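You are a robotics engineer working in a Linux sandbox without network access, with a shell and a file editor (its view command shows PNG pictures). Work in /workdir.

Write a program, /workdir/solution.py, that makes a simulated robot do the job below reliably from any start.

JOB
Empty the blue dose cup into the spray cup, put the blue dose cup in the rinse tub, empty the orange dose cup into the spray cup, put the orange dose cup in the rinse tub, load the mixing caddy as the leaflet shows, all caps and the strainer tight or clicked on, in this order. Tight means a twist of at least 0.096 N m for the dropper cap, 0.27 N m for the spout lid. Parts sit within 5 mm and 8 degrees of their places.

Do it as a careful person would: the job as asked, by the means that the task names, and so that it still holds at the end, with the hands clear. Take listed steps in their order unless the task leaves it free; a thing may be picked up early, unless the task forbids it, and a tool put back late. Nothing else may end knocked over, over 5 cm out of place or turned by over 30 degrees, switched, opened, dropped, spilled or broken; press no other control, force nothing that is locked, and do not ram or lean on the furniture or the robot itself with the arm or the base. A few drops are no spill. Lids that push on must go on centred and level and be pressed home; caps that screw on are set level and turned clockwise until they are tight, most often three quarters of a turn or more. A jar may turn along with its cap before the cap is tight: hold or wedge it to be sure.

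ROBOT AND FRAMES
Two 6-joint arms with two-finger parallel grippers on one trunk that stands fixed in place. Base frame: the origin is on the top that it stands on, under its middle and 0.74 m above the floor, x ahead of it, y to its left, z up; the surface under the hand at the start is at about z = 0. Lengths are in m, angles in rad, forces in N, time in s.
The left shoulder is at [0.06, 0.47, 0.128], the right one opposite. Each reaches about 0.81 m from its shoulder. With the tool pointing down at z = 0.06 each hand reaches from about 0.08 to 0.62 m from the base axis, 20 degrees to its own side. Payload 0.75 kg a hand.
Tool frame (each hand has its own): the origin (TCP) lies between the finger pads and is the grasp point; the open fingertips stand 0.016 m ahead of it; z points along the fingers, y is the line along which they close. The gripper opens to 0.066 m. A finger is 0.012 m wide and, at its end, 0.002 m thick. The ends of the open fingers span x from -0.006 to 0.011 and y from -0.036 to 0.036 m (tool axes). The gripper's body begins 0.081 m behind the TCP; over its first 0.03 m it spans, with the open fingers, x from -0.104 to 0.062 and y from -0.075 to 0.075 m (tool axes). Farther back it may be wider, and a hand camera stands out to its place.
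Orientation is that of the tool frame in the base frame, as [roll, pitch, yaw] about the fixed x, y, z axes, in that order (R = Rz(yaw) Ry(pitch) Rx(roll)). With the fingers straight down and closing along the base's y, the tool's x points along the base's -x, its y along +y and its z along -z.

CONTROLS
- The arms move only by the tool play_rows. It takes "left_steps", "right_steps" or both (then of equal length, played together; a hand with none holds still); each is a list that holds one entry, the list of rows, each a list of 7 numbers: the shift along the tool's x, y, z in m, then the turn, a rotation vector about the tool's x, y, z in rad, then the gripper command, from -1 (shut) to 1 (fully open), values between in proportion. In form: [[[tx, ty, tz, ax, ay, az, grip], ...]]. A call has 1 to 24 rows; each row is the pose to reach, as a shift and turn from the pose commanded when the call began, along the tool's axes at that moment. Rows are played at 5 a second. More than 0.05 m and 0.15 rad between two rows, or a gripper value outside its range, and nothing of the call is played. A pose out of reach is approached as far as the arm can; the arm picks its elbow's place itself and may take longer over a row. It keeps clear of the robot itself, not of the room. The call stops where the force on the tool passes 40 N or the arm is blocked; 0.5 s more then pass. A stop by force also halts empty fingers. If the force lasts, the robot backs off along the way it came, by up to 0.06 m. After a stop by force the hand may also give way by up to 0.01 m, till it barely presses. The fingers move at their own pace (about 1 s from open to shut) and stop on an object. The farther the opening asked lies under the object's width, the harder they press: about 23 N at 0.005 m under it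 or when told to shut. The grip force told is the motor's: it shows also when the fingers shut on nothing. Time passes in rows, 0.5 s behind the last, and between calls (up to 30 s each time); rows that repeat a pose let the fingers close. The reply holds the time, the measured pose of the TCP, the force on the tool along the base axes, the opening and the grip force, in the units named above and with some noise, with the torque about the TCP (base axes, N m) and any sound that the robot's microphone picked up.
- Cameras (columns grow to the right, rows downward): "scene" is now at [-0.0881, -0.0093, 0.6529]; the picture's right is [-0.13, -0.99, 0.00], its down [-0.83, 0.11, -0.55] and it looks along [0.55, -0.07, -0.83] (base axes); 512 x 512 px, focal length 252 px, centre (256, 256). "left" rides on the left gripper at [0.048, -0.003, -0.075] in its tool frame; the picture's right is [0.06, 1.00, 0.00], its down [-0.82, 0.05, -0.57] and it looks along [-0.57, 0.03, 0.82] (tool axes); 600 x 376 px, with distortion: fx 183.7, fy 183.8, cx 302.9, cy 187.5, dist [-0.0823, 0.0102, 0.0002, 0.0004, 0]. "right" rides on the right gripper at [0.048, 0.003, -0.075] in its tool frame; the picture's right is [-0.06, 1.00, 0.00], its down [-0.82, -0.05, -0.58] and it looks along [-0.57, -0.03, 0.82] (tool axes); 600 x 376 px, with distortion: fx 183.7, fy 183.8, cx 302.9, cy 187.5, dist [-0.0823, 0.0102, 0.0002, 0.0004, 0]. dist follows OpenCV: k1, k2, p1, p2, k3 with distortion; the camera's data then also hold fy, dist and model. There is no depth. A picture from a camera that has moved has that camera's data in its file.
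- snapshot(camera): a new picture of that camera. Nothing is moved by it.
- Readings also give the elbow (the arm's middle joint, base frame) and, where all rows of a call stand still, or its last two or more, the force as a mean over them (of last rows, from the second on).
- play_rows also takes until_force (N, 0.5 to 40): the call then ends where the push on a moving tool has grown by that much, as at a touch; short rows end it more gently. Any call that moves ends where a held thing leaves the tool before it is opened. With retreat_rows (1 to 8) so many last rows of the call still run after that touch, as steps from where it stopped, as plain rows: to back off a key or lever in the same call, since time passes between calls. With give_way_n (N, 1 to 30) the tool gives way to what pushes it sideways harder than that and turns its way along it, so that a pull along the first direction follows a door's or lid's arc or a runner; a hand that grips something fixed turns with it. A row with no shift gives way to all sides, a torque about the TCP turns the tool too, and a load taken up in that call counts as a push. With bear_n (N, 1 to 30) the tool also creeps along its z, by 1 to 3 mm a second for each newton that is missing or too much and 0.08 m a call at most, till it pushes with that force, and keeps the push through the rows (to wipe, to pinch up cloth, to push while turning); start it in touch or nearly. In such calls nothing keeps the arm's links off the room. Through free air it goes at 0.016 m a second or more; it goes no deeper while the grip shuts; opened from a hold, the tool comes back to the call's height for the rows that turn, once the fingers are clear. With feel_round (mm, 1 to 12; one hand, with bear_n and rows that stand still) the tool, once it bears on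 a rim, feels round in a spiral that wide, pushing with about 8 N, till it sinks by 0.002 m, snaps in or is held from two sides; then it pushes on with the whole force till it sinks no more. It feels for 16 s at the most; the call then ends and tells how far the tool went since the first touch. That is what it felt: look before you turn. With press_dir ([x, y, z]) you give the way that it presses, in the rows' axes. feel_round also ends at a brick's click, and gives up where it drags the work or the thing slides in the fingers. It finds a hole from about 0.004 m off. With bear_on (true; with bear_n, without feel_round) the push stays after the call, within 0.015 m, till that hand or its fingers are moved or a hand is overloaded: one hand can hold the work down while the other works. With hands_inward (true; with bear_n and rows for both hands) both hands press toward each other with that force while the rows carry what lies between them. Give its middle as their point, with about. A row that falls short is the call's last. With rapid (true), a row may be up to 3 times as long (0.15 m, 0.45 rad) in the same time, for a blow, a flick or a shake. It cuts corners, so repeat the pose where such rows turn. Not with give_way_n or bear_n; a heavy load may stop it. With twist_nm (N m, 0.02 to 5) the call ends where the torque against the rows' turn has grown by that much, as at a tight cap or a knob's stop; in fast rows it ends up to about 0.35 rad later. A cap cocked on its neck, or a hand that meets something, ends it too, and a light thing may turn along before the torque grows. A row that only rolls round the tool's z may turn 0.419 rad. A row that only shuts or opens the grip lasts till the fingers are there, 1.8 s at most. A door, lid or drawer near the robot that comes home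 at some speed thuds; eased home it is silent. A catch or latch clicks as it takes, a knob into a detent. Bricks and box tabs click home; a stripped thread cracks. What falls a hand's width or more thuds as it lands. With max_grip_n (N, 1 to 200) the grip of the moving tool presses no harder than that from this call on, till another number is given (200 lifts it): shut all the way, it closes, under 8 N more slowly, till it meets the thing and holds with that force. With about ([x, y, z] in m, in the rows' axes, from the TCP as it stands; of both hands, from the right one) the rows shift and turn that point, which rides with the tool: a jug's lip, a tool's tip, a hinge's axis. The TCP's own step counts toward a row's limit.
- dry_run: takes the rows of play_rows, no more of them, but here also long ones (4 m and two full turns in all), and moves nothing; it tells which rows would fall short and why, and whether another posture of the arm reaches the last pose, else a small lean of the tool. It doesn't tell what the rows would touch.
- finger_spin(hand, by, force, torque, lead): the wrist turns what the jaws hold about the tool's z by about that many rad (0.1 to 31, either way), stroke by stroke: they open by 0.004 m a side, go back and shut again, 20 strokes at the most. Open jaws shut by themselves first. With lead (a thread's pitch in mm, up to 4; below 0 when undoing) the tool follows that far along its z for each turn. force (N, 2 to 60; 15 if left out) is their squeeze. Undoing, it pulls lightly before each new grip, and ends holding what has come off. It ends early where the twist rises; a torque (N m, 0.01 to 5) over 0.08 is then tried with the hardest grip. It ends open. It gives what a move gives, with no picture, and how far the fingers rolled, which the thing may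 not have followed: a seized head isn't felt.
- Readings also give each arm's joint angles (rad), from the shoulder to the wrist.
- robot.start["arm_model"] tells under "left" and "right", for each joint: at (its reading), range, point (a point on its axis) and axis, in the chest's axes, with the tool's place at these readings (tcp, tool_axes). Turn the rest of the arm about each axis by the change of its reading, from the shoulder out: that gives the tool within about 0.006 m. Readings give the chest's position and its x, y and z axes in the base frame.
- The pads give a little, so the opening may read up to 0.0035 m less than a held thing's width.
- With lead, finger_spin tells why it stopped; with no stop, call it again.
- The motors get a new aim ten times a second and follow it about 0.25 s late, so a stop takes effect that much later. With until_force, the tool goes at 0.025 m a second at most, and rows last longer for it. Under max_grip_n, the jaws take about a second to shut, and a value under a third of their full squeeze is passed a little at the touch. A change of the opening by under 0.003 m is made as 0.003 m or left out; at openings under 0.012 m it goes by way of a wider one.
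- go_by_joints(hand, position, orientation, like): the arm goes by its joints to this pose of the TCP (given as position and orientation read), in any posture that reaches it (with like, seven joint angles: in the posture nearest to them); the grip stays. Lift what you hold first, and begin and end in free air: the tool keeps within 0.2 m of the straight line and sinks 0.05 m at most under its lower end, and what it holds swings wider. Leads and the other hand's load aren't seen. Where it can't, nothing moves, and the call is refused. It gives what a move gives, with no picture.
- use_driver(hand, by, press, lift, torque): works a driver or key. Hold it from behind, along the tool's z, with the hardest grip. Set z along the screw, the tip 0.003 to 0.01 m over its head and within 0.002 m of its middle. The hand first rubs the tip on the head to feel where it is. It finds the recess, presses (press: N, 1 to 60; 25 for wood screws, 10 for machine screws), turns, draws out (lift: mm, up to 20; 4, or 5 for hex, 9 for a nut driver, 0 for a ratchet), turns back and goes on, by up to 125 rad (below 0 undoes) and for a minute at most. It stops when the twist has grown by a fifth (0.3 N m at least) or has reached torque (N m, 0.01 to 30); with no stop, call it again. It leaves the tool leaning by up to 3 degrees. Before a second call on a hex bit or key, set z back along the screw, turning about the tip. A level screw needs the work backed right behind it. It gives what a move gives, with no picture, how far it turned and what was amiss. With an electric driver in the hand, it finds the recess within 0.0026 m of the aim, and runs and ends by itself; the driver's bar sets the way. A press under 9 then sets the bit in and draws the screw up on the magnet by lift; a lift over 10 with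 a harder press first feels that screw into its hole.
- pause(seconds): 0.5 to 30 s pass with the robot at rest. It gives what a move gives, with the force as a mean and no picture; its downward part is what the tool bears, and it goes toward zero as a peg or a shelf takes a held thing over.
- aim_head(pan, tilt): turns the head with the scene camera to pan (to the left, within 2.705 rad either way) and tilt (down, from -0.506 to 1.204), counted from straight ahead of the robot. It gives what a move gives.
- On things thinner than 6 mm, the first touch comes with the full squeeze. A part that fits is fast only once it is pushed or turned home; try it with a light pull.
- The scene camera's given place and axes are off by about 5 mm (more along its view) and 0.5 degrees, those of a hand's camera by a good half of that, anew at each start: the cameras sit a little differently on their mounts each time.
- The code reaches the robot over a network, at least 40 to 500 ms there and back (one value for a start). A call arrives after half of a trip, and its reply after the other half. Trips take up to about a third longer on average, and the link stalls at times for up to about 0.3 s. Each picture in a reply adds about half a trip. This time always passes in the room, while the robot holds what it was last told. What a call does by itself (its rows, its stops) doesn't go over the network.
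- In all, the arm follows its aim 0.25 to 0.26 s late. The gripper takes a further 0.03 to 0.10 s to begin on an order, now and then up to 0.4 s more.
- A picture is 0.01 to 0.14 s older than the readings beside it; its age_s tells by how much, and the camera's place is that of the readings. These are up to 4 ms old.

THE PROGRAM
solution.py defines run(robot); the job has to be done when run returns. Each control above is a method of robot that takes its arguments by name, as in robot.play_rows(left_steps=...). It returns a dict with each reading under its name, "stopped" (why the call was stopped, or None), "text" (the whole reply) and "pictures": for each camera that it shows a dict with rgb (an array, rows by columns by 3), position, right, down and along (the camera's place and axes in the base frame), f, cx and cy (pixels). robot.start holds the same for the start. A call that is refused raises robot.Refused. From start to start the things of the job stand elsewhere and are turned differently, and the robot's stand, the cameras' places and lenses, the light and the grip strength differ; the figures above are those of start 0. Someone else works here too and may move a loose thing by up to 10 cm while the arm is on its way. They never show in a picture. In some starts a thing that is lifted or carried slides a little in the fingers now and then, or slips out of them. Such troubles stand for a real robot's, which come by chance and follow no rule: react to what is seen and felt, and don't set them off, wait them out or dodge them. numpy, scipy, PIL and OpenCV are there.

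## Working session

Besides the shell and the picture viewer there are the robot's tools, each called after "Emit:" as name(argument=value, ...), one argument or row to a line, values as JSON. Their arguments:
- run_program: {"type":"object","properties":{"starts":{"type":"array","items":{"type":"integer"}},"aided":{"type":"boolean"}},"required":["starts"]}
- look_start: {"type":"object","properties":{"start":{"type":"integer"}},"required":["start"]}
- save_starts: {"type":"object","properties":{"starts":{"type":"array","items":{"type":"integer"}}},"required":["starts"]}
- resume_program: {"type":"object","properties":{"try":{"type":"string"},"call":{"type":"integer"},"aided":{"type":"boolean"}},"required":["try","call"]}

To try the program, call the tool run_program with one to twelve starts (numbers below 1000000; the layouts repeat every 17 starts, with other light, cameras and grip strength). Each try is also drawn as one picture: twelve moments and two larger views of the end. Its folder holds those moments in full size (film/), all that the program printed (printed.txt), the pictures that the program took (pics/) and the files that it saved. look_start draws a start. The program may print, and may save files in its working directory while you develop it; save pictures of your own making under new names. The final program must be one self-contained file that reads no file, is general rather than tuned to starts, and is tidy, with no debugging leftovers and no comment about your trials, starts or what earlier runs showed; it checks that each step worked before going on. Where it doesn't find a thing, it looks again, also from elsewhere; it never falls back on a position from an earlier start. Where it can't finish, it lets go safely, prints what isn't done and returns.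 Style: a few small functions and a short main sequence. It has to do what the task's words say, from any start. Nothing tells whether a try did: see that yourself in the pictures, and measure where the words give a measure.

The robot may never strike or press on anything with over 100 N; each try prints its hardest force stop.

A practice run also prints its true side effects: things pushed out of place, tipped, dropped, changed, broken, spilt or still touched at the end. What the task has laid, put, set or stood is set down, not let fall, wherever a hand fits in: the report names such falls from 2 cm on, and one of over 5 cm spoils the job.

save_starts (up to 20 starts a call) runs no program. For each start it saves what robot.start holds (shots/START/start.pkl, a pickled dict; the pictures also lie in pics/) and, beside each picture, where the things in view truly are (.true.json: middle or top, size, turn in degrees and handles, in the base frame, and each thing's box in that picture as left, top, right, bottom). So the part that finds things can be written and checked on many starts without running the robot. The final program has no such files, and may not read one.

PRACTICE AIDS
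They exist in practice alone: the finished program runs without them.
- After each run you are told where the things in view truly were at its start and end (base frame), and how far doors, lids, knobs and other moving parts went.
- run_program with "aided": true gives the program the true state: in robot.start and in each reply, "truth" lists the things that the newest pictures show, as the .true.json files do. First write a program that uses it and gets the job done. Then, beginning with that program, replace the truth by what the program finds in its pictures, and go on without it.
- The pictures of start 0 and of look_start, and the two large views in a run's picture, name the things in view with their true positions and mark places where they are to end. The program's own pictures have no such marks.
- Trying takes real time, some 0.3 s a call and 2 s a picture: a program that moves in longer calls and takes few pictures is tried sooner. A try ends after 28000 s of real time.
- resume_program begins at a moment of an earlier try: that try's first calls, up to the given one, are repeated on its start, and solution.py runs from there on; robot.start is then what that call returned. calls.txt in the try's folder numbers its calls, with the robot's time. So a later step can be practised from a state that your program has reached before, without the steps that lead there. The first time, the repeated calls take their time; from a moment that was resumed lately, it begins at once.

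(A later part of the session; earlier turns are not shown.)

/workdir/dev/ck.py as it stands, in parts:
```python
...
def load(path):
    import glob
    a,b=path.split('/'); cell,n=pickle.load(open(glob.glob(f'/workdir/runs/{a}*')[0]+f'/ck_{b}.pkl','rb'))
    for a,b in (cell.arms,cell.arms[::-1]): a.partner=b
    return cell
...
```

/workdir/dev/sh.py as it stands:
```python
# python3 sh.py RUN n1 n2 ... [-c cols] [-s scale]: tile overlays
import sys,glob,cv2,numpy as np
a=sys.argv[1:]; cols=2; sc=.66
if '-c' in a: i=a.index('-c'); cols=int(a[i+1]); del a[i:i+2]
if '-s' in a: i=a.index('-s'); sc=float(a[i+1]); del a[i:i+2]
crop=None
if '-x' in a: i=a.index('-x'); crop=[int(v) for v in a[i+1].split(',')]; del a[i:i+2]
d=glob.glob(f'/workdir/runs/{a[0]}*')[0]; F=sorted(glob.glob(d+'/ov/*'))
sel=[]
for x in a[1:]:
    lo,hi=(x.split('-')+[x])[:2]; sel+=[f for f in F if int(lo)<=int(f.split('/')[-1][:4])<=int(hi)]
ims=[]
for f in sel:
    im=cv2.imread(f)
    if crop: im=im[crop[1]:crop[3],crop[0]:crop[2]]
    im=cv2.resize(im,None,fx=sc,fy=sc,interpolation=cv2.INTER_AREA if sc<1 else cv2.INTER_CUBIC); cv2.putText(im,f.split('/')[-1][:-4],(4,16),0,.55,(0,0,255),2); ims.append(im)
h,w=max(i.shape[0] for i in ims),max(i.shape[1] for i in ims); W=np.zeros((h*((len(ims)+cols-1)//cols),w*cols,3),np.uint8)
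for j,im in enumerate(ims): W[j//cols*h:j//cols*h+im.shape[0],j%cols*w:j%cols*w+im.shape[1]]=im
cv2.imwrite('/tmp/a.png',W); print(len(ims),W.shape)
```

```bash
cd /workdir/dev; cat > lg.sh <<'E'
#!/bin/bash
# lg.sh RUN_startS from to [exclude regex]
awk -v a=$2 -v b=$3 '{n=substr($0,2,4)+0} /^\[/{if(n>=a&&n<=b)print}' /workdir/runs/$1/out.txt | grep -vE "CHECK|TEXT stopped|${4:-settle|fingers}" | sed -E 's/; the commanded.*//; s/dtool \[[^]]*\]//; s/  +/ /g; s/stopped in row/row/' | cut -c1-${W:-190}
E
chmod +x lg.sh; ./lg.sh 036_start9 463 700 "settle|fingers|look|approach|torque grew"; echo; ./lg.sh 036_start9 728 935 "settle|fingers|look|approach|torque grew|plan_twist .-inf|inspect|->"
```

```text
[ 463] STEP 9 screw the blue cap on the gloss real 987
[ 463] make_room gloss function
[ 463] plan_twist (1.506,hold(left,grip(w42,l-70),1),hold(right,grip(w27,l45),6))
[ 463] pick blue cap hold(right,grip(w27,l-12),1)
[ 471] set_down blue cap seat(gloss,[ 0.365 -0.004 0.116])
[ 478] lower blue cap seat(gloss,[ 0.365 -0.004 0.116])
[ 483] -> True
[ 483] let_go blue cap gloss
[ 490] screw_on gloss blue cap
[ 490] plan_twist (1.508,hold(left,grip(w42,l-70),1),hold(right,grip(w27,l45),6))
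[ 516] stroke 5 grip(w27,l45) resisted False cap z 117.0 ([0.366, -0.006, 0.125], 83.0, 1, [0.115, 0.135]) ([0.365, -0.007, 0.068], -63.0, 1, [0.009, 0.128])
[ 523] stroke 5 grip(w27,l45) resisted False cap z 116.6 ([0.367, -0.006, 0.125], 34.0, 1, [0.115, 0.135]) ([0.365, -0.007, 0.069], -63.0, 1, [0.009, 0.128])
[ 530] stroke 5 grip(w27,l45) resisted False cap z 116.7 ([0.368, -0.005, 0.125], -17.0, 2, [0.115, 0.135]) ([0.366, -0.006, 0.069], -62.0, 2, [0.009, 0.128])
[ 537] stroke 5 grip(w27,l45) resisted False cap z 116.3 ([0.369, -0.005, 0.125], -67.0, 3, [0.115, 0.135]) ([0.366, -0.006, 0.069], -62.0, 3, [0.009, 0.129])
[ 544] stroke 5 grip(w27,l45) resisted False cap z 116.0 ([0.369, -0.005, 0.125], -117.0, 3, [0.115, 0.136]) ([0.366, -0.006, 0.07], -62.0, 3, [0.01, 0.13])
[ 551] stroke 5 grip(w27,l45) resisted False cap z 116.3 ([0.37, -0.006, 0.125], -168.0, 4, [0.115, 0.135]) ([0.367, -0.006, 0.07], -62.0, 4, [0.01, 0.131])
[ 560] stroke 5 grip(w27,l45) resisted False cap z 116.6 ([0.371, -0.005, 0.125], 142.0, 4, [0.114, 0.135]) ([0.367, -0.006, 0.07], -62.0, 4, [0.009, 0.131])
[ 567] stroke 5 grip(w27,l45) resisted False cap z 115.9 ([0.372, -0.005, 0.124], 92.0, 5, [0.114, 0.135]) ([0.368, -0.005, 0.071], -62.0, 5, [0.009, 0.132])
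[ 575] stroke 5 grip(w27,l45) resisted False cap z 115.9 ([0.374, -0.004, 0.125], 42.0, 6, [0.114, 0.137]) ([0.368, -0.005, 0.072], -62.0, 6, [0.01, 0.133])
[ 582] stroke 5 grip(w27,l45) resisted False cap z 116.9 ([0.376, -0.003, 0.124], -9.0, 7, [0.113, 0.136]) ([0.37, -0.004, 0.071], -61.0, 7, [0.009, 0.133])
[ 593] stroke 5 grip(w27,l45) resisted True cap z 115.8 ([0.377, -0.001, 0.123], -45.0, 8, [0.111, 0.135]) ([0.37, -0.003, 0.07], -61.0, 8, [0.008, 0.132])
[ 595] TROUBLE the right arm cannot reach there
[ 595] recover keep_load=1
[ 604] find gloss
[ 604] inspect gloss
[ 608] reconsidered gloss [ 0.364 -0.005 0.012] 7 -> [ 0.364 -0.005 0.009] 1
[ 608] -> bool
[ 608] find blue cap
[ 608] inspect blue cap
[ 612] -> bool
[ 613] screw_on gloss blue cap
[ 613] plan_twist (1.506,hold(left,grip(w42,l-70),1),hold(right,grip(w27,l45),6))
[ 637] stroke 5 grip(w27,l45) resisted True cap z 112.1 ([0.364, -0.009, 0.12], -62.0, 1, [0.111, 0.13]) ([0.363, -0.008, 0.067], -79.0, 1, [0.008, 0.127])
[ 645] stroke 3 grip(w27,l45) resisted True cap z 111.8 ([0.363, -0.009, 0.12], -62.0, 1, [0.111, 0.13]) ([0.363, -0.008, 0.067], -79.0, 1, [0.008, 0.127])
[ 658] TROUBLE the blue cap does not get tight
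[ 658] recover keep_load=2
[ 658] find gloss
[ 658] inspect gloss
[ 662] reconsidered gloss [ 0.362 -0.006 0.008] 3 -> [ 0.364 -0.005 0.009] 1
[ 662] -> bool
[ 662] find blue cap
[ 662] inspect blue cap
[ 666] -> bool
[ 666] find black cap
[ 666] inspect black cap
[ 670] -> bool
[ 670] find_open_end black cap
[ 672] brightness 272.0
[ 672] brightness 258.0
[ 674] screw_on gloss blue cap
[ 674] plan_twist (0.9939,hold(right,grip(w42,l-70),1),hold(left,grip(w27,l30),5))
[ 698] stroke 4 grip(w27,l30) resisted True cap z 112.1 ([0.363, -0.009, 0.12], -62.0, 1, [0.111, 0.13]) ([0.363, -0.008, 0.067], -80.0, 1, [0.008, 0.127])

[ 728] STEP 11 screw the black cap on the paint real 1470
[ 728] make_room paint function
[ 728] plan_twist (3.002,hold(right,grip(w36,l-70),1),hold(left,grip(w25,l-30),11))
[ 728] pick black cap hold(right,grip(w25,l-12),1)
[ 739] set_down black cap seat(paint,[ 0.368 -0.08 0.095])
[ 747] lower black cap seat(paint,[ 0.367 -0.08 0.095])
[ 753] let_go black cap paint
[ 760] screw_on paint black cap
[ 760] plan_twist (3.004,hold(right,grip(w36,l-70),1),hold(left,grip(w25,l-30),11))
[ 786] stroke 10 grip(w25,l-30) resisted False cap z 94.2 ([0.368, -0.082, 0.104], 58.0, 1, [0.094, 0.114]) ([0.368, -0.081, 0.057], 20.0, 1, [0.009, 0.106])
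[ 798] stroke 10 grip(w25,l-30) resisted False cap z 94.1 ([0.369, -0.083, 0.103], -42.0, 2, [0.093, 0.113]) ([0.368, -0.082, 0.058], 20.0, 2, [0.008, 0.107])
[ 801] TROUBLE the left arm cannot reach there
[ 801] recover keep_load=1
[ 810] find paint
[ 815] screw_on paint black cap
[ 815] TROUBLE there is no room for both hands at the paint
[ 815] recover keep_load=2
[ 817] find paint
[ 822] screw_on paint black cap
[ 822] TROUBLE there is no room for both hands at the paint
[ 822] recover keep_load=0
[ 824] find paint
[ 829] screw_on paint black cap
[ 829] plan_twist (-3.87,hold(left,grip(w36,l-60),1),hold(right,grip(w25,l-55),4))
[ 851] stroke 3 grip(w25,l-55) resisted False cap z 93.7 ([0.369, -0.077, 0.104], -85.0, 1, [0.094, 0.114]) ([0.369, -0.077, 0.059], 8.0, 1, [0.01, 0.107])
[ 858] stroke 3 grip(w25,l-55) resisted False cap z 94.0 ([0.369, -0.077, 0.104], -115.0, 1, [0.094, 0.114]) ([0.369, -0.076, 0.059], 8.0, 1, [0.01, 0.108])
[ 866] stroke 3 grip(w25,l-55) resisted False cap z 93.6 ([0.369, -0.077, 0.104], -145.0, 1, [0.094, 0.114]) ([0.369, -0.076, 0.059], 8.0, 1, [0.01, 0.108])
[ 873] stroke 3 grip(w25,l-55) resisted False cap z 93.2 ([0.369, -0.077, 0.104], -176.0, 1, [0.094, 0.113]) ([0.369, -0.076, 0.059], 8.0, 1, [0.01, 0.108])
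[ 880] stroke 3 grip(w25,l-55) resisted False cap z 92.9 ([0.369, -0.076, 0.103], 153.0, 1, [0.094, 0.113]) ([0.369, -0.076, 0.059], 7.0, 1, [0.01, 0.108])
[ 888] stroke 3 grip(w25,l-55) resisted False cap z 91.5 ([0.369, -0.076, 0.103], 123.0, 1, [0.093, 0.113]) ([0.369, -0.076, 0.059], 7.0, 1, [0.01, 0.108])
[ 895] stroke 3 grip(w25,l-55) resisted False cap z 92.0 ([0.369, -0.076, 0.103], 94.0, 1, [0.094, 0.113]) ([0.369, -0.076, 0.059], 7.0, 1, [0.011, 0.108])
[ 902] stroke 3 grip(w25,l-55) resisted False cap z 92.4 ([0.369, -0.077, 0.104], 64.0, 1, [0.094, 0.113]) ([0.369, -0.076, 0.06], 7.0, 1, [0.011, 0.109])
[ 909] stroke 3 grip(w25,l-55) resisted False cap z 92.7 ([0.369, -0.077, 0.103], 34.0, 0, [0.093, 0.113]) ([0.369, -0.076, 0.06], 7.0, 0, [0.011, 0.108])
[ 917] stroke 3 grip(w25,l-55) resisted False cap z 92.4 ([0.37, -0.077, 0.103], 4.0, 1, [0.093, 0.113]) ([0.369, -0.077, 0.06], 7.0, 1, [0.011, 0.109])
[ 924] stroke 3 grip(w25,l-55) resisted False cap z 92.4 ([0.37, -0.077, 0.103], -26.0, 2, [0.093, 0.113]) ([0.369, -0.077, 0.06], 7.0, 2, [0.011, 0.109])
[ 928] recover keep_load=1
```

```bash
cd /workdir/dev; ./lg.sh 036_start9 917 965 "approach|inspect|->"; python3 sh.py 036_start9 918 925 945-947 -c 2 -s .6; python3 - <<'E'
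import pickle
r=pickle.load(open('/workdir/shots/0/start.pkl','rb'))
print([j['range'] for j in r['arm_model']['right']['joints']] if 'joints' in r['arm_model']['right'] else r['arm_model']['right'])
E
```

```text
[ 917] stroke 3 grip(w25,l-55) resisted False cap z 92.4 ([0.37, -0.077, 0.103], 4.0, 1, [0.093, 0.113]) ([0.369, -0.077, 0.06], 7.0, 1, [0.011, 0.109])
[ 918] look right bla_cap:68
[ 920] settle right calls 1 err [-0.3 -0.6 -0.1] [2. 1. 1.]
[ 924] stroke 3 grip(w25,l-55) resisted False cap z 92.4 ([0.37, -0.077, 0.103], -26.0, 2, [0.093, 0.113]) ([0.369, -0.077, 0.06], 7.0, 2, [0.011, 0.109])
[ 925] look right paint:90(0.7,1.9) bla_cap:69(2.6,3.4)
[ 927] settle right calls 1 err [ 0.7 0.7 -0.6] [-1. -2. 1.]
[ 928] TROUBLE the fingers did not get the black cap
[ 928] recover keep_load=1
[ 938] find paint
[ 940] look right rin_tub:42 paint:38 bla_cap:9
[ 942] look right rin_tub:19 paint:63(0.7,1.7) ora_dos:39 bla_cap:24(1.4,1.6)
[ 942] find black cap
[ 944] look right blu_dos:0 bla_cap:37
[ 946] look right bla_cap:35
[ 950] look right rin_tub:27 paint:44 bla_cap:62(1.7,0.7)
[ 952] look right bla_cap:63(7.1,14.4)
[ 955] look right paint:43 bla_cap:52(4.3,0.3)
[ 957] look right paint:41 bla_cap:40(1.6,0.3)
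[ 959] look right cap_glo:48 paint:22 bla_cap:21
[ 961] look right paint:30 bla_cap:17
[ 962] TROUBLE the black cap is nowhere to be seen
[ 962] recover keep_load=2
[ 962] find paint
[ 964] look right rin_tub:5 paint:40 bla_cap:15
3 (676, 1080, 3)
{'at': [0.0014, -0.3365, 0.0, 1.58389, -0.0014, 1.90171, -0.00349], 'range': [[-3.05433, 3.05433], [-1.81514, 1.22173], [0.0, 0.0], [0.03491, 3.10669], [-3.05433, 3.05433], [-1.8326, 2.19911], [-3.05433, 3.05433]], 'point': [[0.06, -0.47, -0.048], [0.06, -0.47, 0.0], [0.06, -0.47, 0.0], [0.0172, -0.4701, 0.3029], [0.2068, -0.4698, 0.3664], [0.3016, -0.4697, 0.3982], [0.3008, -0.4698, 0.2935]], 'axis': [[0.0, 0.0, 1.0], [-0.0014, 1.0, 0.0], [0.0, 0.0, 0.0], [-0.0014, 1.0, 0.0], [0.9482, 0.0014, 0.3178], [-0.001, 1.0, -0.0014], [-0.0076, -0.0014, -1.0]], 'slides': [False, False, False, False, False, False, False], 'tcp': [0.3002, -0.4699, 0.1985], 'tool_axes': [[-1.0, -0.0037, 0.0068], [-0.0037, 1.0, -0.0014], [-0.0068, -0.0014, -1.0]]}
```

View /tmp/a.png

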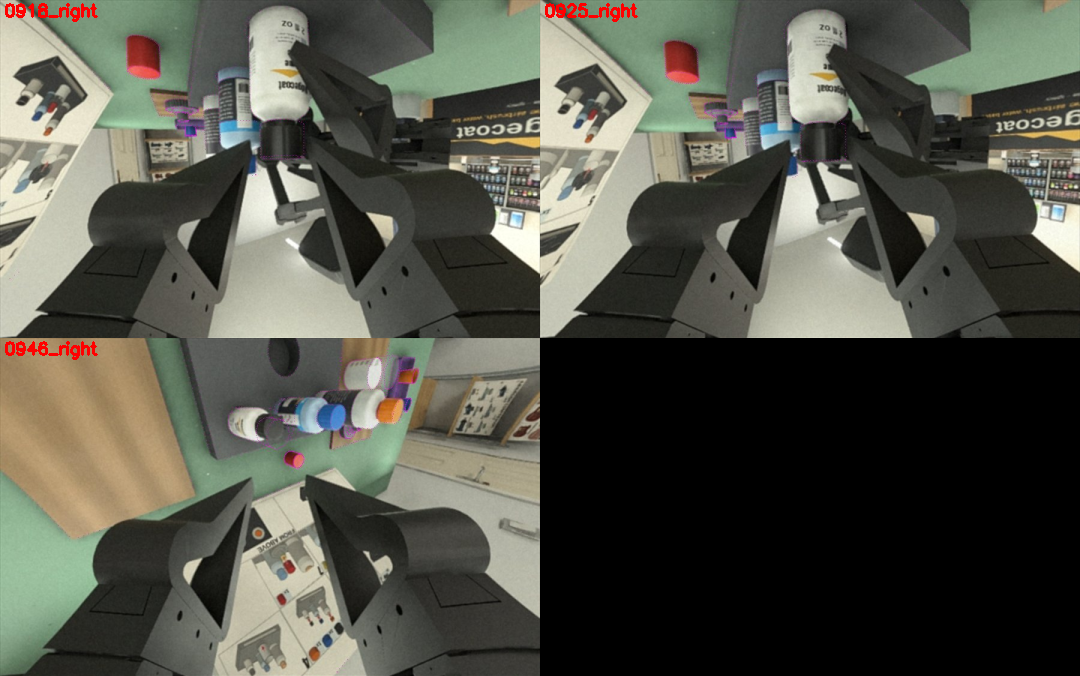

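```bash
cd /workdir/src; wc -l *.py; cat p1_geometry.py
```

```text
   150 p1_geometry.py
   171 p2_shapes.py
    68 p2b_things.py
   167 p3_vision.py
   482 p4_world.py
   208 p5_motion.py
   156 p6_looking.py
   380 p7_handling.py
   192 p8_closing.py
   109 p9_job.py
  2083 total
"""Pours both dose cups into the spray cup, rinses them and loads the mixing caddy.

All things are known by their shapes and colours. One Kalman filter holds their poses together with
the errors of the arms and cameras, and each picture corrects it through the outlines that it shows.
Grips, paths and pours are chosen by trying many of them against that model.
"""
from contextlib import contextmanager, suppress
from dataclasses import dataclass
from functools import lru_cache
from itertools import chain, islice, product

import cv2
import numpy as np
from scipy.ndimage import gaussian_filter1d
from scipy.spatial import ConvexHull
from scipy.spatial.transform import Rotation

MM = 0.001
DEG = np.pi / 180
X, Y, Z = 0, 1, 2
UP = np.array([0.0, 0.0, 1.0])


class Trouble(Exception):
    """A step did not work."""


# ---------------------------------------------------------------- poses (4 x 4, single or stacked)

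def shift(x=0.0, y=0.0, z=0.0):
    place = np.stack(np.broadcast_arrays(x, y, z), -1)
    pose = np.tile(np.eye(4), place.shape[:-1] + (1, 1))
    pose[..., :3, 3] = place
    return pose


def turn(axis, angle):
    pose = np.tile(np.eye(4), np.shape(angle) + (1, 1))
    i, j = (axis + 1) % 3, (axis + 2) % 3
    pose[..., i, i] = pose[..., j, j] = np.cos(angle)
    pose[..., j, i], pose[..., i, j] = np.sin(angle), -np.sin(angle)
    return pose


def pose_of(place, rotation):
    pose = shift(*np.moveaxis(np.asarray(place, float), -1, 0))
    pose[..., :3, :3] = rotation
    return pose


def nudge(step):
    """The pose that a shift and a rotation vector make."""
    step = np.asarray(step, float)
    return pose_of(step[..., :3], Rotation.from_rotvec(step[..., 3:]).as_matrix())


def inverse(pose):
    back = np.swapaxes(pose[..., :3, :3], -1, -2)
    return pose_of(-(back @ pose[..., :3, 3:])[..., 0], back)


def gap(start, end):
    """Shift and rotation vector from one pose to another, in the axes of the first."""
    step = inverse(start) @ end
    return np.concatenate([step[..., :3, 3], Rotation.from_matrix(step[..., :3, :3]).as_rotvec()], -1)


def carry(pose, points):
    return points @ np.swapaxes(pose[..., :3, :3], -1, -2) + pose[..., None, :3, 3]


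def adjoint(pose):
    """Takes a small step in the axes of this pose to the same step in the axes of its parent."""
    rotation = pose[:3, :3]
    return np.block([[rotation, np.cross(pose[:3, 3], rotation.T).T], [np.zeros((3, 3)), rotation]])


def norm(vectors):
    return np.sqrt(np.einsum("...i,...i", vectors, vectors))


def unit(vectors):
    return vectors / (norm(vectors)[..., None] + 1e-12)


def along(place, axis, toward=(0.6, 0.64, 0.48)):
    """The pose at a place with its z along an axis and its x as near to a direction as can be."""
    axis = np.broadcast_to(unit(np.asarray(axis, float)), np.shape(place))
    side = unit(np.cross(axis, toward))
    return pose_of(place, np.stack([np.cross(side, axis), side, axis], -1))


def tilt_of(pose):
    return np.arccos(np.clip(pose[..., 2, 2], -1, 1))


def lies(pose):
    return tilt_of(pose) > 45 * DEG


def grid(*axes):
    return np.stack(np.meshgrid(*axes, indexing="ij"), -1).reshape(-1, len(axes))


# ---------------------------------------------------------------- the arms' build

SHOULDERS = {"left": (0.06, 0.47, 0.128), "right": (0.06, -0.47, 0.128)}
JOINT_SIGNS = {"left": np.array([-1, 1, 1, -1, 1, -1]), "right": np.ones(6)}
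UPPER_ARM, UPPER_BEND = np.hypot(0.06, 0.3), np.arctan2(0.06, 0.3)
FOREARM, HAND = 0.3, 0.1997
JOINTS_LOW = np.array([-2.6, -1.7, 0.5, -2.9, 0.2, -2.95])
JOINTS_HIGH = np.array([2.6, 1.17, 3.0, 2.9, 2.14, 2.95])
OPENING = 0.066


def camera_mount(side):
    sign = 1 if side == "right" else -1
    rotation = Rotation.from_euler("xyz", [-35.1, 0, 90 + sign * 3.43], degrees=True)
    return pose_of([0.0477, sign * 0.0028, -0.0748], rotation.as_matrix())


def link_poses(q):
    """Poses of elbow, wrist and tool, seen from the shoulder."""
    q = np.moveaxis(q, -1, 0)
    elbow = turn(Z, q[0]) @ turn(Y, q[1]) @ shift(0.06, 0, 0.3) @ turn(Y, q[2])
    wrist = elbow @ shift(z=FOREARM) @ turn(Z, q[3]) @ turn(Y, q[4])
    return elbow, wrist, wrist @ turn(Z, q[5]) @ shift(z=HAND)


def joints_for(tool):
    """Joint angles, with the elbow up, for tool poses seen from the shoulder; a straight arm if too far."""
    wrist = tool[..., :3, 3] - HAND * tool[..., :3, 2]
    waist = np.arctan2(wrist[..., 1], wrist[..., 0])
    cosine = (norm(wrist) ** 2 - UPPER_ARM ** 2 - FOREARM ** 2) / (2 * UPPER_ARM * FOREARM)
    bend = np.arccos(np.clip(cosine, -1, 1))
    lean = (np.arctan2(norm(wrist[..., :2]), wrist[..., 2])
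            - np.arctan2(FOREARM * np.sin(bend), UPPER_ARM + FOREARM * np.cos(bend)))
    rest = turn(Y, -lean - bend) @ turn(Z, -waist) @ tool
    return np.stack([waist, lean - UPPER_BEND, bend + UPPER_BEND, np.arctan2(rest[..., 1, 2], rest[..., 0, 2]),
                     tilt_of(rest), np.arctan2(rest[..., 2, 1], -rest[..., 2, 0])], -1)


def gravity_loads(q):
    """How hard the arm's own weight pulls on each joint, about 1 at the most."""
    upper, fore = q[..., 1] + UPPER_BEND, q[..., 1] + q[..., 2]
    sin_roll, cos_roll, sin_pitch, cos_pitch = np.sin(q[..., 3]), np.cos(q[..., 3]), np.sin(q[..., 4]), np.cos(q[..., 4])
    hand = np.cos(fore) * cos_roll * sin_pitch + np.sin(fore) * cos_pitch
    return np.stack([0 * fore, 0.5 * np.sin(upper) + 0.4 * np.sin(fore) + 0.1 * hand,
                     0.78 * np.sin(fore) + 0.22 * hand, -np.sin(fore) * sin_roll * sin_pitch,
                     np.sin(fore) * cos_roll * cos_pitch + np.cos(fore) * sin_pitch, 0 * fore], -1)
```

```bash
cd /workdir/src; cat p4_world.py
```

```text
# ---------------------------------------------------------------- what is believed about robot and things

class Belief:
    """Mean and covariance of all unknown errors."""

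    def __init__(self):
        self.mean, self.covariance = np.zeros(0), np.zeros((0, 0))

    def add(self, spreads):
        slot = np.arange(len(spreads)) + len(self.mean)
        self.mean, self.covariance = np.pad(self.mean, (0, len(slot))), np.pad(self.covariance, (0, len(slot)))
        self.loosen(slot, np.diag(np.square(spreads)))
        return slot

    def fade(self, slot, share):
        self.mean[slot] *= share
        self.covariance[slot] *= share
        self.covariance[:, slot] *= share

    def loosen(self, slot, covariance):
        self.covariance[np.ix_(slot, slot)] += covariance

    def saved(self):
        return self.mean.copy(), self.covariance.copy()

    def restore(self, saved):
        self.mean, self.covariance = saved[0].copy(), saved[1].copy()

    def twists(self, slot, pose_for):
        """How a pose that depends on a slot's errors moves with each error, in the base frame."""
        poses = pose_for(self.mean[slot] + 1e-6 * np.eye(len(slot) + 1, len(slot)))
        twists = np.zeros((6, len(self.mean)))
        twists[:, slot] = adjoint(poses[-1]) @ gap(poses[-1], poses[:-1]).T / 1e-6
        return twists


def spread(across, height, tilt, yaw):
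    return np.array([across, across, height, tilt, tilt, yaw])


MISSED_SHARE, FOUND_SHARE, WELL_FOUND_SHARE = 0.25, 0.4, 0.8
SLIDE_SPREAD = np.array([3 * MM, MM, 5 * MM, 1.5 * DEG, 8 * DEG, 1.5 * DEG])


class Head:
    """The scene camera."""

    def __init__(self, belief):
        self.belief, self.name, self.gain = belief, "scene", np.ones(3, np.float32)
        self.slot = belief.add(spread(5 * MM, 8 * MM, 0.5 * DEG, 0.5 * DEG))

    def setting(self, told_pose):
        return told_pose

    def camera_at(self, told_pose, errors=None):
        return told_pose @ nudge(self.belief.mean[self.slot] if errors is None else errors)

    def forget_posture(self):
        """The head stays as it is."""


class ArmModel:
    """Where an arm truly is at given joint readings."""

    BASE, OFFSETS, SAG, REST, MOUNT = (slice(i, i + 6) for i in range(0, 30, 6))
    REST_SPREAD = spread(0.5 * MM, 0.5 * MM, 0.002, 0.002)

    def __init__(self, belief, name):
        self.belief, self.name, self.gain = belief, name, np.ones(3, np.float32)
        self.slot = belief.add(np.r_[spread(5 * MM, 4 * MM, 0.005, 0.005), [0.03] * 6, [0.008] * 6,
                                     self.REST_SPREAD, spread(3 * MM, 3 * MM, 0.006, 0.006)])
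        self.told_shoulder, self.mount = shift(*SHOULDERS[name]), camera_mount(name)
        self.q, self.seen_at, self.width = np.zeros(6), np.zeros(6), OPENING

    def setting(self, told_camera):
        return joints_for(inverse(self.told_shoulder) @ told_camera @ inverse(self.mount))

    def links_at(self, q, errors=None):
        errors = self.belief.mean[self.slot] if errors is None else errors
        shoulder = self.told_shoulder @ nudge(errors[..., self.BASE])
        q = q + errors[..., self.OFFSETS] + errors[..., self.SAG] * gravity_loads(q)
        elbow, _, tool = link_poses(q)
        return shoulder @ turn(Z, q[..., 0]) @ turn(Y, q[..., 1]), shoulder @ elbow, shoulder @ tool @ nudge(errors[..., self.REST])

    def tool_at(self, q, errors=None):
        return self.links_at(q, errors)[2]

    def camera_at(self, q, errors=None):
        errors = self.belief.mean[self.slot] if errors is None else errors
        return self.tool_at(q, errors) @ self.mount @ nudge(errors[..., self.MOUNT])

    def joints_to(self, tool):
        """The readings at which the tool truly has a pose."""
        errors = self.belief.mean[self.slot]
        q = joints_for(inverse(self.told_shoulder @ nudge(errors[self.BASE])) @ tool @ inverse(nudge(errors[self.REST])))
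        q = q - errors[self.OFFSETS]
        return q - errors[self.SAG] * gravity_loads(q)

    @property
    def tool(self):
        return self.tool_at(self.q)

    def twists(self):
        return self.belief.twists(self.slot, lambda errors: self.tool_at(self.q, errors))

    def bodies(self, q=None, width=None):
        """Shapes and poses of fingers, hand and links."""
        upper_arm, forearm, tool = self.links_at(self.q if q is None else q)
        half = (self.width if width is None else width) / 2
        return ([(shape, tool @ shift(y=sign * half)) for sign, shape in FINGERS] + [(shape, tool) for shape in HAND_BLOCKS]
                + [(FOREARM_BLOCK, forearm), (UPPER_ARM_BLOCK, upper_arm)])

    def forget_posture(self):
        """What the model left unexplained in one posture holds less in another."""
        share = np.exp(-0.03 - norm(self.q - self.seen_at) / 0.7)
        self.belief.fade(self.slot[self.REST], share)
        self.belief.loosen(self.slot[self.REST], np.diag((1 - share ** 2) * self.REST_SPREAD ** 2))
        self.seen_at = self.q


class Thing:
    """A shape with its pose, kept in the frame of what carries it: the hand that holds it or the thing that it sits in."""

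    def __init__(self, belief, name):
        self.belief, self.name = belief, name
        self.slot = belief.add(np.r_[np.zeros(6), 4 * MM])
        self.anchor, self.holder, self.base, self.known, self.doubted = np.eye(4), None, None, False, False

    @property
    def shape(self):
        return SHAPES[self.name]

    @property
    def frame(self):
        return self.holder.tool if self.holder else self.base.pose if self.base else np.eye(4)

    @property
    def local_pose(self):
        return self.anchor @ nudge(self.belief.mean[self.slot[:6]])

    @property
    def pose(self):
        return self.frame @ self.local_pose

    @property
    def middle(self):
        return carry(self.pose, self.shape.middle[None])[0]

    def saved(self):
        return self.anchor, self.base, self.known, self.belief.saved()

    def restore(self, saved):
        self.anchor, self.base, self.known = saved[:3]
        self.belief.restore(saved[3])

    def stack(self):
        """The thing and the parts that it sits on."""
        return [self] + (self.base.stack() if self.base and self.base.name not in FLATS else [])

    def put(self, pose, spreads, holder=None, base=None):
        self.holder, self.base, self.known = holder, base, True
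        self.anchor = inverse(self.frame) @ pose
        self.belief.fade(self.slot[:6], 0)
        self.loosen(spreads)

    def loosen(self, spreads):
        """Adds doubt along and about the room's axes, at the thing's middle; if held, the tool's axes, at the TCP."""
        steps = adjoint(inverse(self.pose) @ (self.frame if self.holder else shift(*self.middle))) * spreads
        steps[5] *= self.name in FLATS
        self.belief.loosen(self.slot[:6], steps @ steps.T)

    def jostle(self):
        """A thing that was touched may have shifted and tilted, and so may what it sits in."""
        self.loosen(spread(MM, 0, 0, 0.3 * DEG) if self.name in FLATS else spread(0.7 * MM, 0.7 * MM, 0.6 * DEG, 0))
        if self.base:
            self.base.jostle()

    def twists(self):
        """How its pose, and the level of a liquid in it, move with each error."""
        twists, carrier = np.zeros((7, len(self.belief.mean))), self.holder or self.base
        if carrier:
            twists[:6] = carrier.twists()[:6]
        twists[:6, self.slot[:6]], twists[6, self.slot[6]] = adjoint(self.pose), 1
        return twists

    def placed(self, outline):
        """Outline points in the base frame, with a liquid's surface level."""
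        pose, points = self.pose, outline["point"].copy()
        rise = self.belief.mean[self.slot[6]] - points[:, :2] @ pose[2, :2] / max(pose[2, 2], 0.5)
        points[:, 2] += outline["liquid"] * rise
        return carry(pose, points)


class World:
    """All things, and the ways to correct and find them in pictures."""

    def __init__(self, belief, arms):
        self.belief, self.arms, self.head = belief, arms, Head(belief)
        self.unseen_height, self.whim, self.random = 0.17, 0.0, np.random.default_rng(0)
        self.things = {name: Thing(belief, name) for name in (*FLATS, *PARTS)}

    def __getitem__(self, name):
        return self.things[name]

    def known(self, names=None):
        return [thing for name, thing in self.things.items() if thing.known and (names is None or name in names)]

    def load_of(self, arm):
        return next((thing for thing in self.known() if thing.holder is arm), None)

    def whims(self, *shape):
        """Random extra costs, so that what has failed is not tried again in just the same way."""
        return self.whim * self.random.random(shape)

    def bodies(self, without=()):
        return FIXTURES + [(thing.shape, thing.pose) for thing in self.known() if thing not in without]

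    def view(self, camera, picture):
        bodies = [body for arm in self.arms for body in arm.bodies()[:len(FINGERS) if arm is camera else None]]
        return View(camera, picture, bodies)

    def visible_outline(self, view, thing):
        pose = thing.pose
        outline = thing.shape.outline(carry(inverse(pose), view.eye[None])[0])
        pixels, inside = view.project(carry(pose, outline["point"]))
        spacing = np.clip(view.focal[0] * thing.shape.reach / norm(thing.middle - view.eye) / 15, 0.7, 3)
        outline = outline[inside][np.unique((pixels[inside] / spacing).round() @ (1, 2000), return_index=True)[1]]
        outline = outline[~hidden(view.eye, carry(pose, outline["point"]), [(thing.shape, pose)], -0.5 * MM)]
        return outline[~hidden(view.eye, thing.placed(outline), view.robot_bodies + self.bodies([thing]), 1.5 * MM)]

    def measure(self, view, thing, outline, camera_twists, zoom, blur):
        """Finds the edges near a thing's outline, and how they would move with its pose against the camera."""
        points, rotation = thing.placed(outline), thing.pose[:3, :3]
        pixels = view.project(points)[0]
        slopes = np.stack([view.project(points + 1e-5 * axis)[0] - pixels for axis in np.eye(3)], -1) / 1e-5
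        tangents, outward = ((slopes @ (outline[field] @ rotation.T)[..., None])[..., 0] for field in ("tangent", "outward"))
        normals = unit(tangents)[:, ::-1] * (1, -1)
        normals *= np.where((normals * outward).sum(-1, keepdims=True) < 0, -1, 1)
        pulls = (normals[:, None] @ slopes)[:, 0]
        rows = np.c_[pulls, np.cross(points, pulls), outline["liquid"] * (pulls @ rotation[:, 2])]
        twists = thing.twists() - np.pad(camera_twists, ((0, 1), (0, 0)))
        frame = np.pad(adjoint(shift(*thing.middle)), (0, 1))
        floor = frame @ np.diag(np.r_[spread(blur, blur, *[0.1 * MM / thing.shape.reach + 2 * blur] * 2), 0] ** 2) @ frame.T
        doubt = np.sqrt(np.abs(((rows @ (twists @ self.belief.covariance @ twists.T + floor)) * rows).sum(-1)))
        reach = np.maximum(np.minimum(1.5 + 2.5 * doubt, 28) * zoom, 2)
        return Sighting(rows, twists, floor, reach, *find_edges(view, outline, pixels, normals, reach))

    def rough_fit(self, view, things, slot):
        """The errors in a slot, drawn from the belief, that make things resemble a picture best."""
        random, covariance = np.random.default_rng(0), self.belief.covariance[np.ix_(slot, slot)]
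        twists = {thing: (thing.twists()[:6] - view.twists())[:, slot] for thing in things}
        leaders = np.zeros((30, len(slot)))
        for scatter in (1, 0.4, 0.2, 0.1):
            draws = leaders + scatter * random.multivariate_normal(0 * leaders[0], covariance, (22, len(leaders)), check_valid="ignore")
            draws = draws.reshape(-1, len(slot))
            ratings = sum(resemblance(view, thing.shape, nudge(draws @ twist.T) @ thing.pose) for thing, twist in twists.items())
            leaders = draws[np.argsort(-ratings)[np.arange(30) // 3]]
        return self.belief.mean[slot] + leaders[0]

    def correct(self, view, things, keep_robot=False, vague_slot=None):
        """Fits the belief to the outlines of things in a picture; gives for each the share that was found."""
        belief, prior, zoom, settled = self.belief, self.belief.mean.copy(), 1.0, 0
        view.refresh()
        if vague_slot is not None:
            belief.mean[vague_slot], zoom = self.rough_fit(view, things, vague_slot), 0.4
            view.refresh()
        camera_twists, blur = (0 * view.twists(), 1.2 * MM) if keep_robot else (view.twists(), 0.15 * MM)
        for round_number in range(12):
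            if round_number % 2 == 0:
                outlines = {thing: self.visible_outline(view, thing) for thing in things}
            sightings = {thing: self.measure(view, thing, outline, camera_twists, zoom, blur)
                         for thing, outline in outlines.items() if len(outline) >= 10}
            if not sightings:
                belief.mean = prior
                return {}
            start = belief.mean.copy()
            for sharpness in (0.4, 1, 1):
                parts = [sighting.evidence(belief.mean - start, start - prior, sharpness) for sighting in sightings.values()]
                information, pull = (sum(part) for part in zip(*parts))
                covariance = np.linalg.solve(np.eye(len(prior)) + belief.covariance @ information, belief.covariance)
                belief.mean = prior + covariance @ pull
            view.refresh()
            zoom *= 0.62
            settled += all(sighting.reach.max() <= 2 for sighting in sightings.values())
            if settled == 2:
                break
        belief.covariance = (covariance + covariance.T) / 2
        return {thing: sighting.found_share() for thing, sighting in sightings.items() if len(sighting.offsets) >= 16}

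    def follow_up(self, thing, view):
        """Tries whether a thing that a picture does not bear out well has shifted a little; gives the share found."""
        belief, before = self.belief, self.belief.saved()
        share = self.correct(view, [thing]).get(thing, 0)
        kept, needed = belief.saved() if share >= FOUND_SHARE else before, max(share + 0.12, 0.55)
        stack = thing.stack()
        for vague_slot in None, np.concatenate([part.slot[:6] for part in stack]):
            belief.restore(before)
            self.unsettle(thing)
            better = self.correct(view, stack, vague_slot=vague_slot).get(thing, 0)
            if better > needed:
                share, kept, needed = better, belief.saved(), better + 0.03
        belief.restore(kept)
        view.refresh()
        return share

    def unsettle(self, thing):
        """Adds as much doubt as a thing can have shifted; a cap moves mostly with its jar."""
        if thing.holder:
            thing.loosen(SLIDE_SPREAD)
        elif not thing.base:
            thing.loosen(self.resting_spread(thing, 4 * MM))
        elif thing.base.name in FLATS:
            thing.loosen(spread(3 * MM, 2 * MM, 3 * DEG, 0))
        else:
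            thing.loosen(spread(MM, 2 * MM, 2 * DEG, 0))
            self.unsettle(thing.base)

    def floor_under(self, points, without=()):
        """Height of what a thing would stand on at these places."""
        floor = np.zeros(points.shape[:-1])
        for flat in self.known(FLOOR_HEIGHTS):
            if flat not in without:
                local = carry(inverse(flat.pose), points)[..., :2]
                floor = np.maximum(floor, FLOOR_HEIGHTS[flat.name] * (np.abs(local) < flat.shape.corners[0, 2, :2]).all(-1))
        return floor

    def resting(self, thing, spots, lying):
        """Poses of a thing that stands or lies with its middle over spots, given as x, y and heading."""
        poses = shift(spots[:, 0], spots[:, 1]) @ turn(Z, spots[:, 2])
        if thing.name in FLATS:
            return poses
        poses = poses @ turn(Y, lying * thing.shape.lying_tilt) @ shift(*-thing.shape.middle)
        poses[:, 2, 3] += self.floor_under(spots) + (thing.shape.lying_height if lying else thing.shape.height / 2)
        return poses

    def rate(self, thing, poses, views):
        """How well the pictures that should show it agree with a thing at each pose."""
        shape, others = thing.shape, self.bodies([thing])
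        middles = carry(poses, UP[None] * shape.height if thing.name in FLATS else shape.opaque.middle[None])[:, 0]
        total, weights = np.zeros(len(poses)), np.zeros(len(poses))
        for view in views:
            seen = np.nonzero(view.project(middles)[1])[0]
            if thing.name not in FLATS:
                seen = seen[~hidden(view.eye, middles[seen], view.robot_bodies + others, 0)]
            if len(seen):
                weight = np.clip(view.focal[0] * shape.reach / norm(middles[seen] - view.eye) / 12, 0, 1)
                total[seen] += weight * resemblance(view, shape, poses[seen])
                weights[seen] += weight
        return total / (weights + 0.05 * len(views))

    def likely_spots(self, thing, views, low, high, lying):
        """Places between two corners where the pictures show one of the thing's colours and nothing else stands."""
        shape = thing.shape.opaque
        step = np.clip(shape.reach / 5, 3 * MM, 7 * MM)
        spots = grid(np.arange(low[0], high[0], step), np.arange(low[1], high[1], step), [0])
        middles = carry(self.resting(thing, spots, lying), shape.middle[None])[:, 0]
        hits, looks = np.zeros(len(spots)), np.zeros(len(spots))
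        for view in views:
            shades, inside = view.shades_at(middles)
            hits, looks = hits + colour_table()[shades, np.unique(shape.colours)[:, None]].max(0) * inside, looks + inside
        chosen = hits > 0.25 * looks
        if thing.name not in FLATS:
            chosen[chosen] = clearance(middles[chosen], self.bodies([thing])) > 0.6 * min(shape.radius, shape.height / 2)
        return spots[chosen]

    def search(self, thing, views, low=TABLE_LOW, high=TABLE_HIGH):
        """For each way to rest, the pose between two corners that resembles the pictures most, with its rating; the best first."""
        random, finds = np.random.default_rng(0), []
        for lying, headings in WAYS_TO_REST.get(thing.name, STANDING_OR_LYING):
            spots = self.likely_spots(thing, views, low, high, lying)
            spots = (spots[:, None] + np.outer(headings, UP)).reshape(-1, 3)
            if not len(spots):
                continue
            spots = spots[random.permutation(len(spots))[:20000]]
            for scatter in (1, 0.6, 0.3, 0):
                poses = self.resting(thing, spots, lying)
                ratings = self.rate(thing, poses, views)
                leaders = spots[np.argsort(-ratings)[:int(3 + 27 * scatter)]]
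                jitter = scatter * random.normal(size=(20, len(leaders), 3)) * (3 * MM, 3 * MM, 3 * MM / thing.shape.reach)
                spots = np.concatenate([leaders, (leaders + jitter).reshape(-1, 3)])
            finds.append((poses[ratings.argmax()], ratings.max() - 0.04 * lying))
        return sorted((find for find in finds if find[1] > 0.3), key=lambda find: -find[1])

    def locate(self, things, views, low=TABLE_LOW, high=TABLE_HIGH):
        """Finds things anew; the clearest takes its place first, and those who wanted the same place search again."""
        finds = {thing: self.search(thing, views, low, high) for thing in things}
        while any(finds.values()):
            thing = max((thing for thing in finds if finds[thing]), key=lambda thing: finds[thing][0][1])
            self.adopt(thing, finds.pop(thing)[0][0], views)
            for rival, found in finds.items():
                if found and clearance(carry(found[0][0], rival.shape.skin), [(thing.shape, thing.pose)]).min() < -2 * MM:
                    finds[rival] = self.search(rival, views, low, high)

    def reconsider(self, thing, views, reach):
        """Of a thing's believed pose, the one it was set down in and resting poses near by, takes the one that fits best."""
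        place, before = thing.middle[:2], thing.saved()
        finds = self.search(thing, views, np.maximum(place - reach, TABLE_LOW), np.minimum(place + reach, TABLE_HIGH))
        choices = [(pose, None) for pose, _ in finds] + [(thing.frame @ thing.anchor, thing.base)] * bool(thing.base)
        for pose, _ in finds:
            if tilt_of(pose) == 0 and self.at_edge(thing, pose):
                leans = shift(z=thing.shape.height / 2 + 4 * MM) @ turn(Z, np.arange(6) * 60 * DEG) @ turn(Y, 25 * DEG)
                choices += [(leaning, None) for leaning in pose @ leans @ shift(*-thing.shape.middle)]
        best, kept = thing.known and self.agreement(thing, views) + 0.04, before
        for pose, base in choices:
            if best > 0.85:
                break
            self.adopt(thing, pose, views, base)
            agreement = self.agreement(thing, views)
            if agreement > best:
                best, kept = agreement, thing.saved()
            thing.restore(before)
        thing.restore(kept)

    def adopt(self, thing, pose, views, base=None):
        """Takes a pose for a thing and fits it to the nearest pictures."""
        thing.put(pose, np.zeros(6), base=base)
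        self.unsettle(thing)
        for view in nearest_views(thing, views):
            self.correct(view, [thing], keep_robot=True)

    def agreement(self, thing, views):
        """The share of a thing's outline that the nearest pictures show."""
        before, shares = self.belief.saved(), []
        for view in nearest_views(thing, views):
            thing.loosen(spread(MM, MM, 0, 0))
            shares += self.correct(view, [thing], keep_robot=True).values()
            self.belief.restore(before)
        return np.mean(shares) if shares else FOUND_SHARE

    def at_edge(self, thing, pose):
        """Whether a part could touch floors of different heights."""
        return thing.name not in FLATS and np.ptp(self.floor_under(
            carry(pose, thing.shape.middle[None]) + circle(16) * (4 * MM + (thing.shape.reach if lies(pose) else thing.shape.radius))))

    def resting_spread(self, thing, across):
        """The doubt about a resting pose: little in height and tilt, unless it may lean on an edge."""
        shape, lying = thing.shape, lies(thing.pose)
        if thing.name in FLATS:
            return spread(across, 0.05 * MM, 0.0005, across / shape.reach)
        if self.at_edge(thing, thing.pose):
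            return spread(across, 3 * MM, min(6 * MM / shape.reach, 15 * DEG), across / shape.reach)
        return spread(across, (0.2 + 0.8 * lying) * MM, (0.2 + 2 * lying) * DEG, across / shape.reach)


def nearest_views(thing, views):
    return sorted(views, key=lambda view: norm(view.eye - thing.middle))[:8][::-1]


@dataclass
class Sighting:
    """The edges found near one thing's outline in one picture."""
    rows: np.ndarray
    twists: np.ndarray
    floor: np.ndarray
    reach: np.ndarray
    offsets: np.ndarray
    sureness: np.ndarray

    def evidence(self, since_search, before_search, sharpness):
        """Information matrix and vector; edges far from the present fit count little."""
        scale = self.reach / 4
        misfit = sharpness * (self.offsets - self.rows @ (self.twists @ since_search)) / scale
        weighted = self.rows.T * self.sureness / (1 + misfit ** 2) / scale ** 2
        information = weighted @ self.rows
        soften = np.linalg.inv(np.eye(7) + information @ self.floor)
        pull = weighted @ self.offsets + information @ self.twists @ before_search
        return self.twists.T @ soften @ information @ self.twists, self.twists.T @ soften @ pull

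    def found_share(self):
        return np.mean((np.abs(self.offsets) < 1) & (self.sureness > 0.08))


def clearance(points, bodies):
    """Distance from points to the nearest of the bodies, up to 4 cm."""
    flat = points.reshape(-1, 3)
    distance = np.full(len(flat), 0.04)
    for shape, pose in bodies:
        near = np.nonzero(norm(flat - (pose[:3, :3] @ shape.middle + pose[:3, 3])) < shape.reach + 0.04)[0]
        distance[near] = np.minimum(distance[near], shape.distance(carry(inverse(pose), flat[near])))
    return distance.reshape(points.shape[:-1])
```

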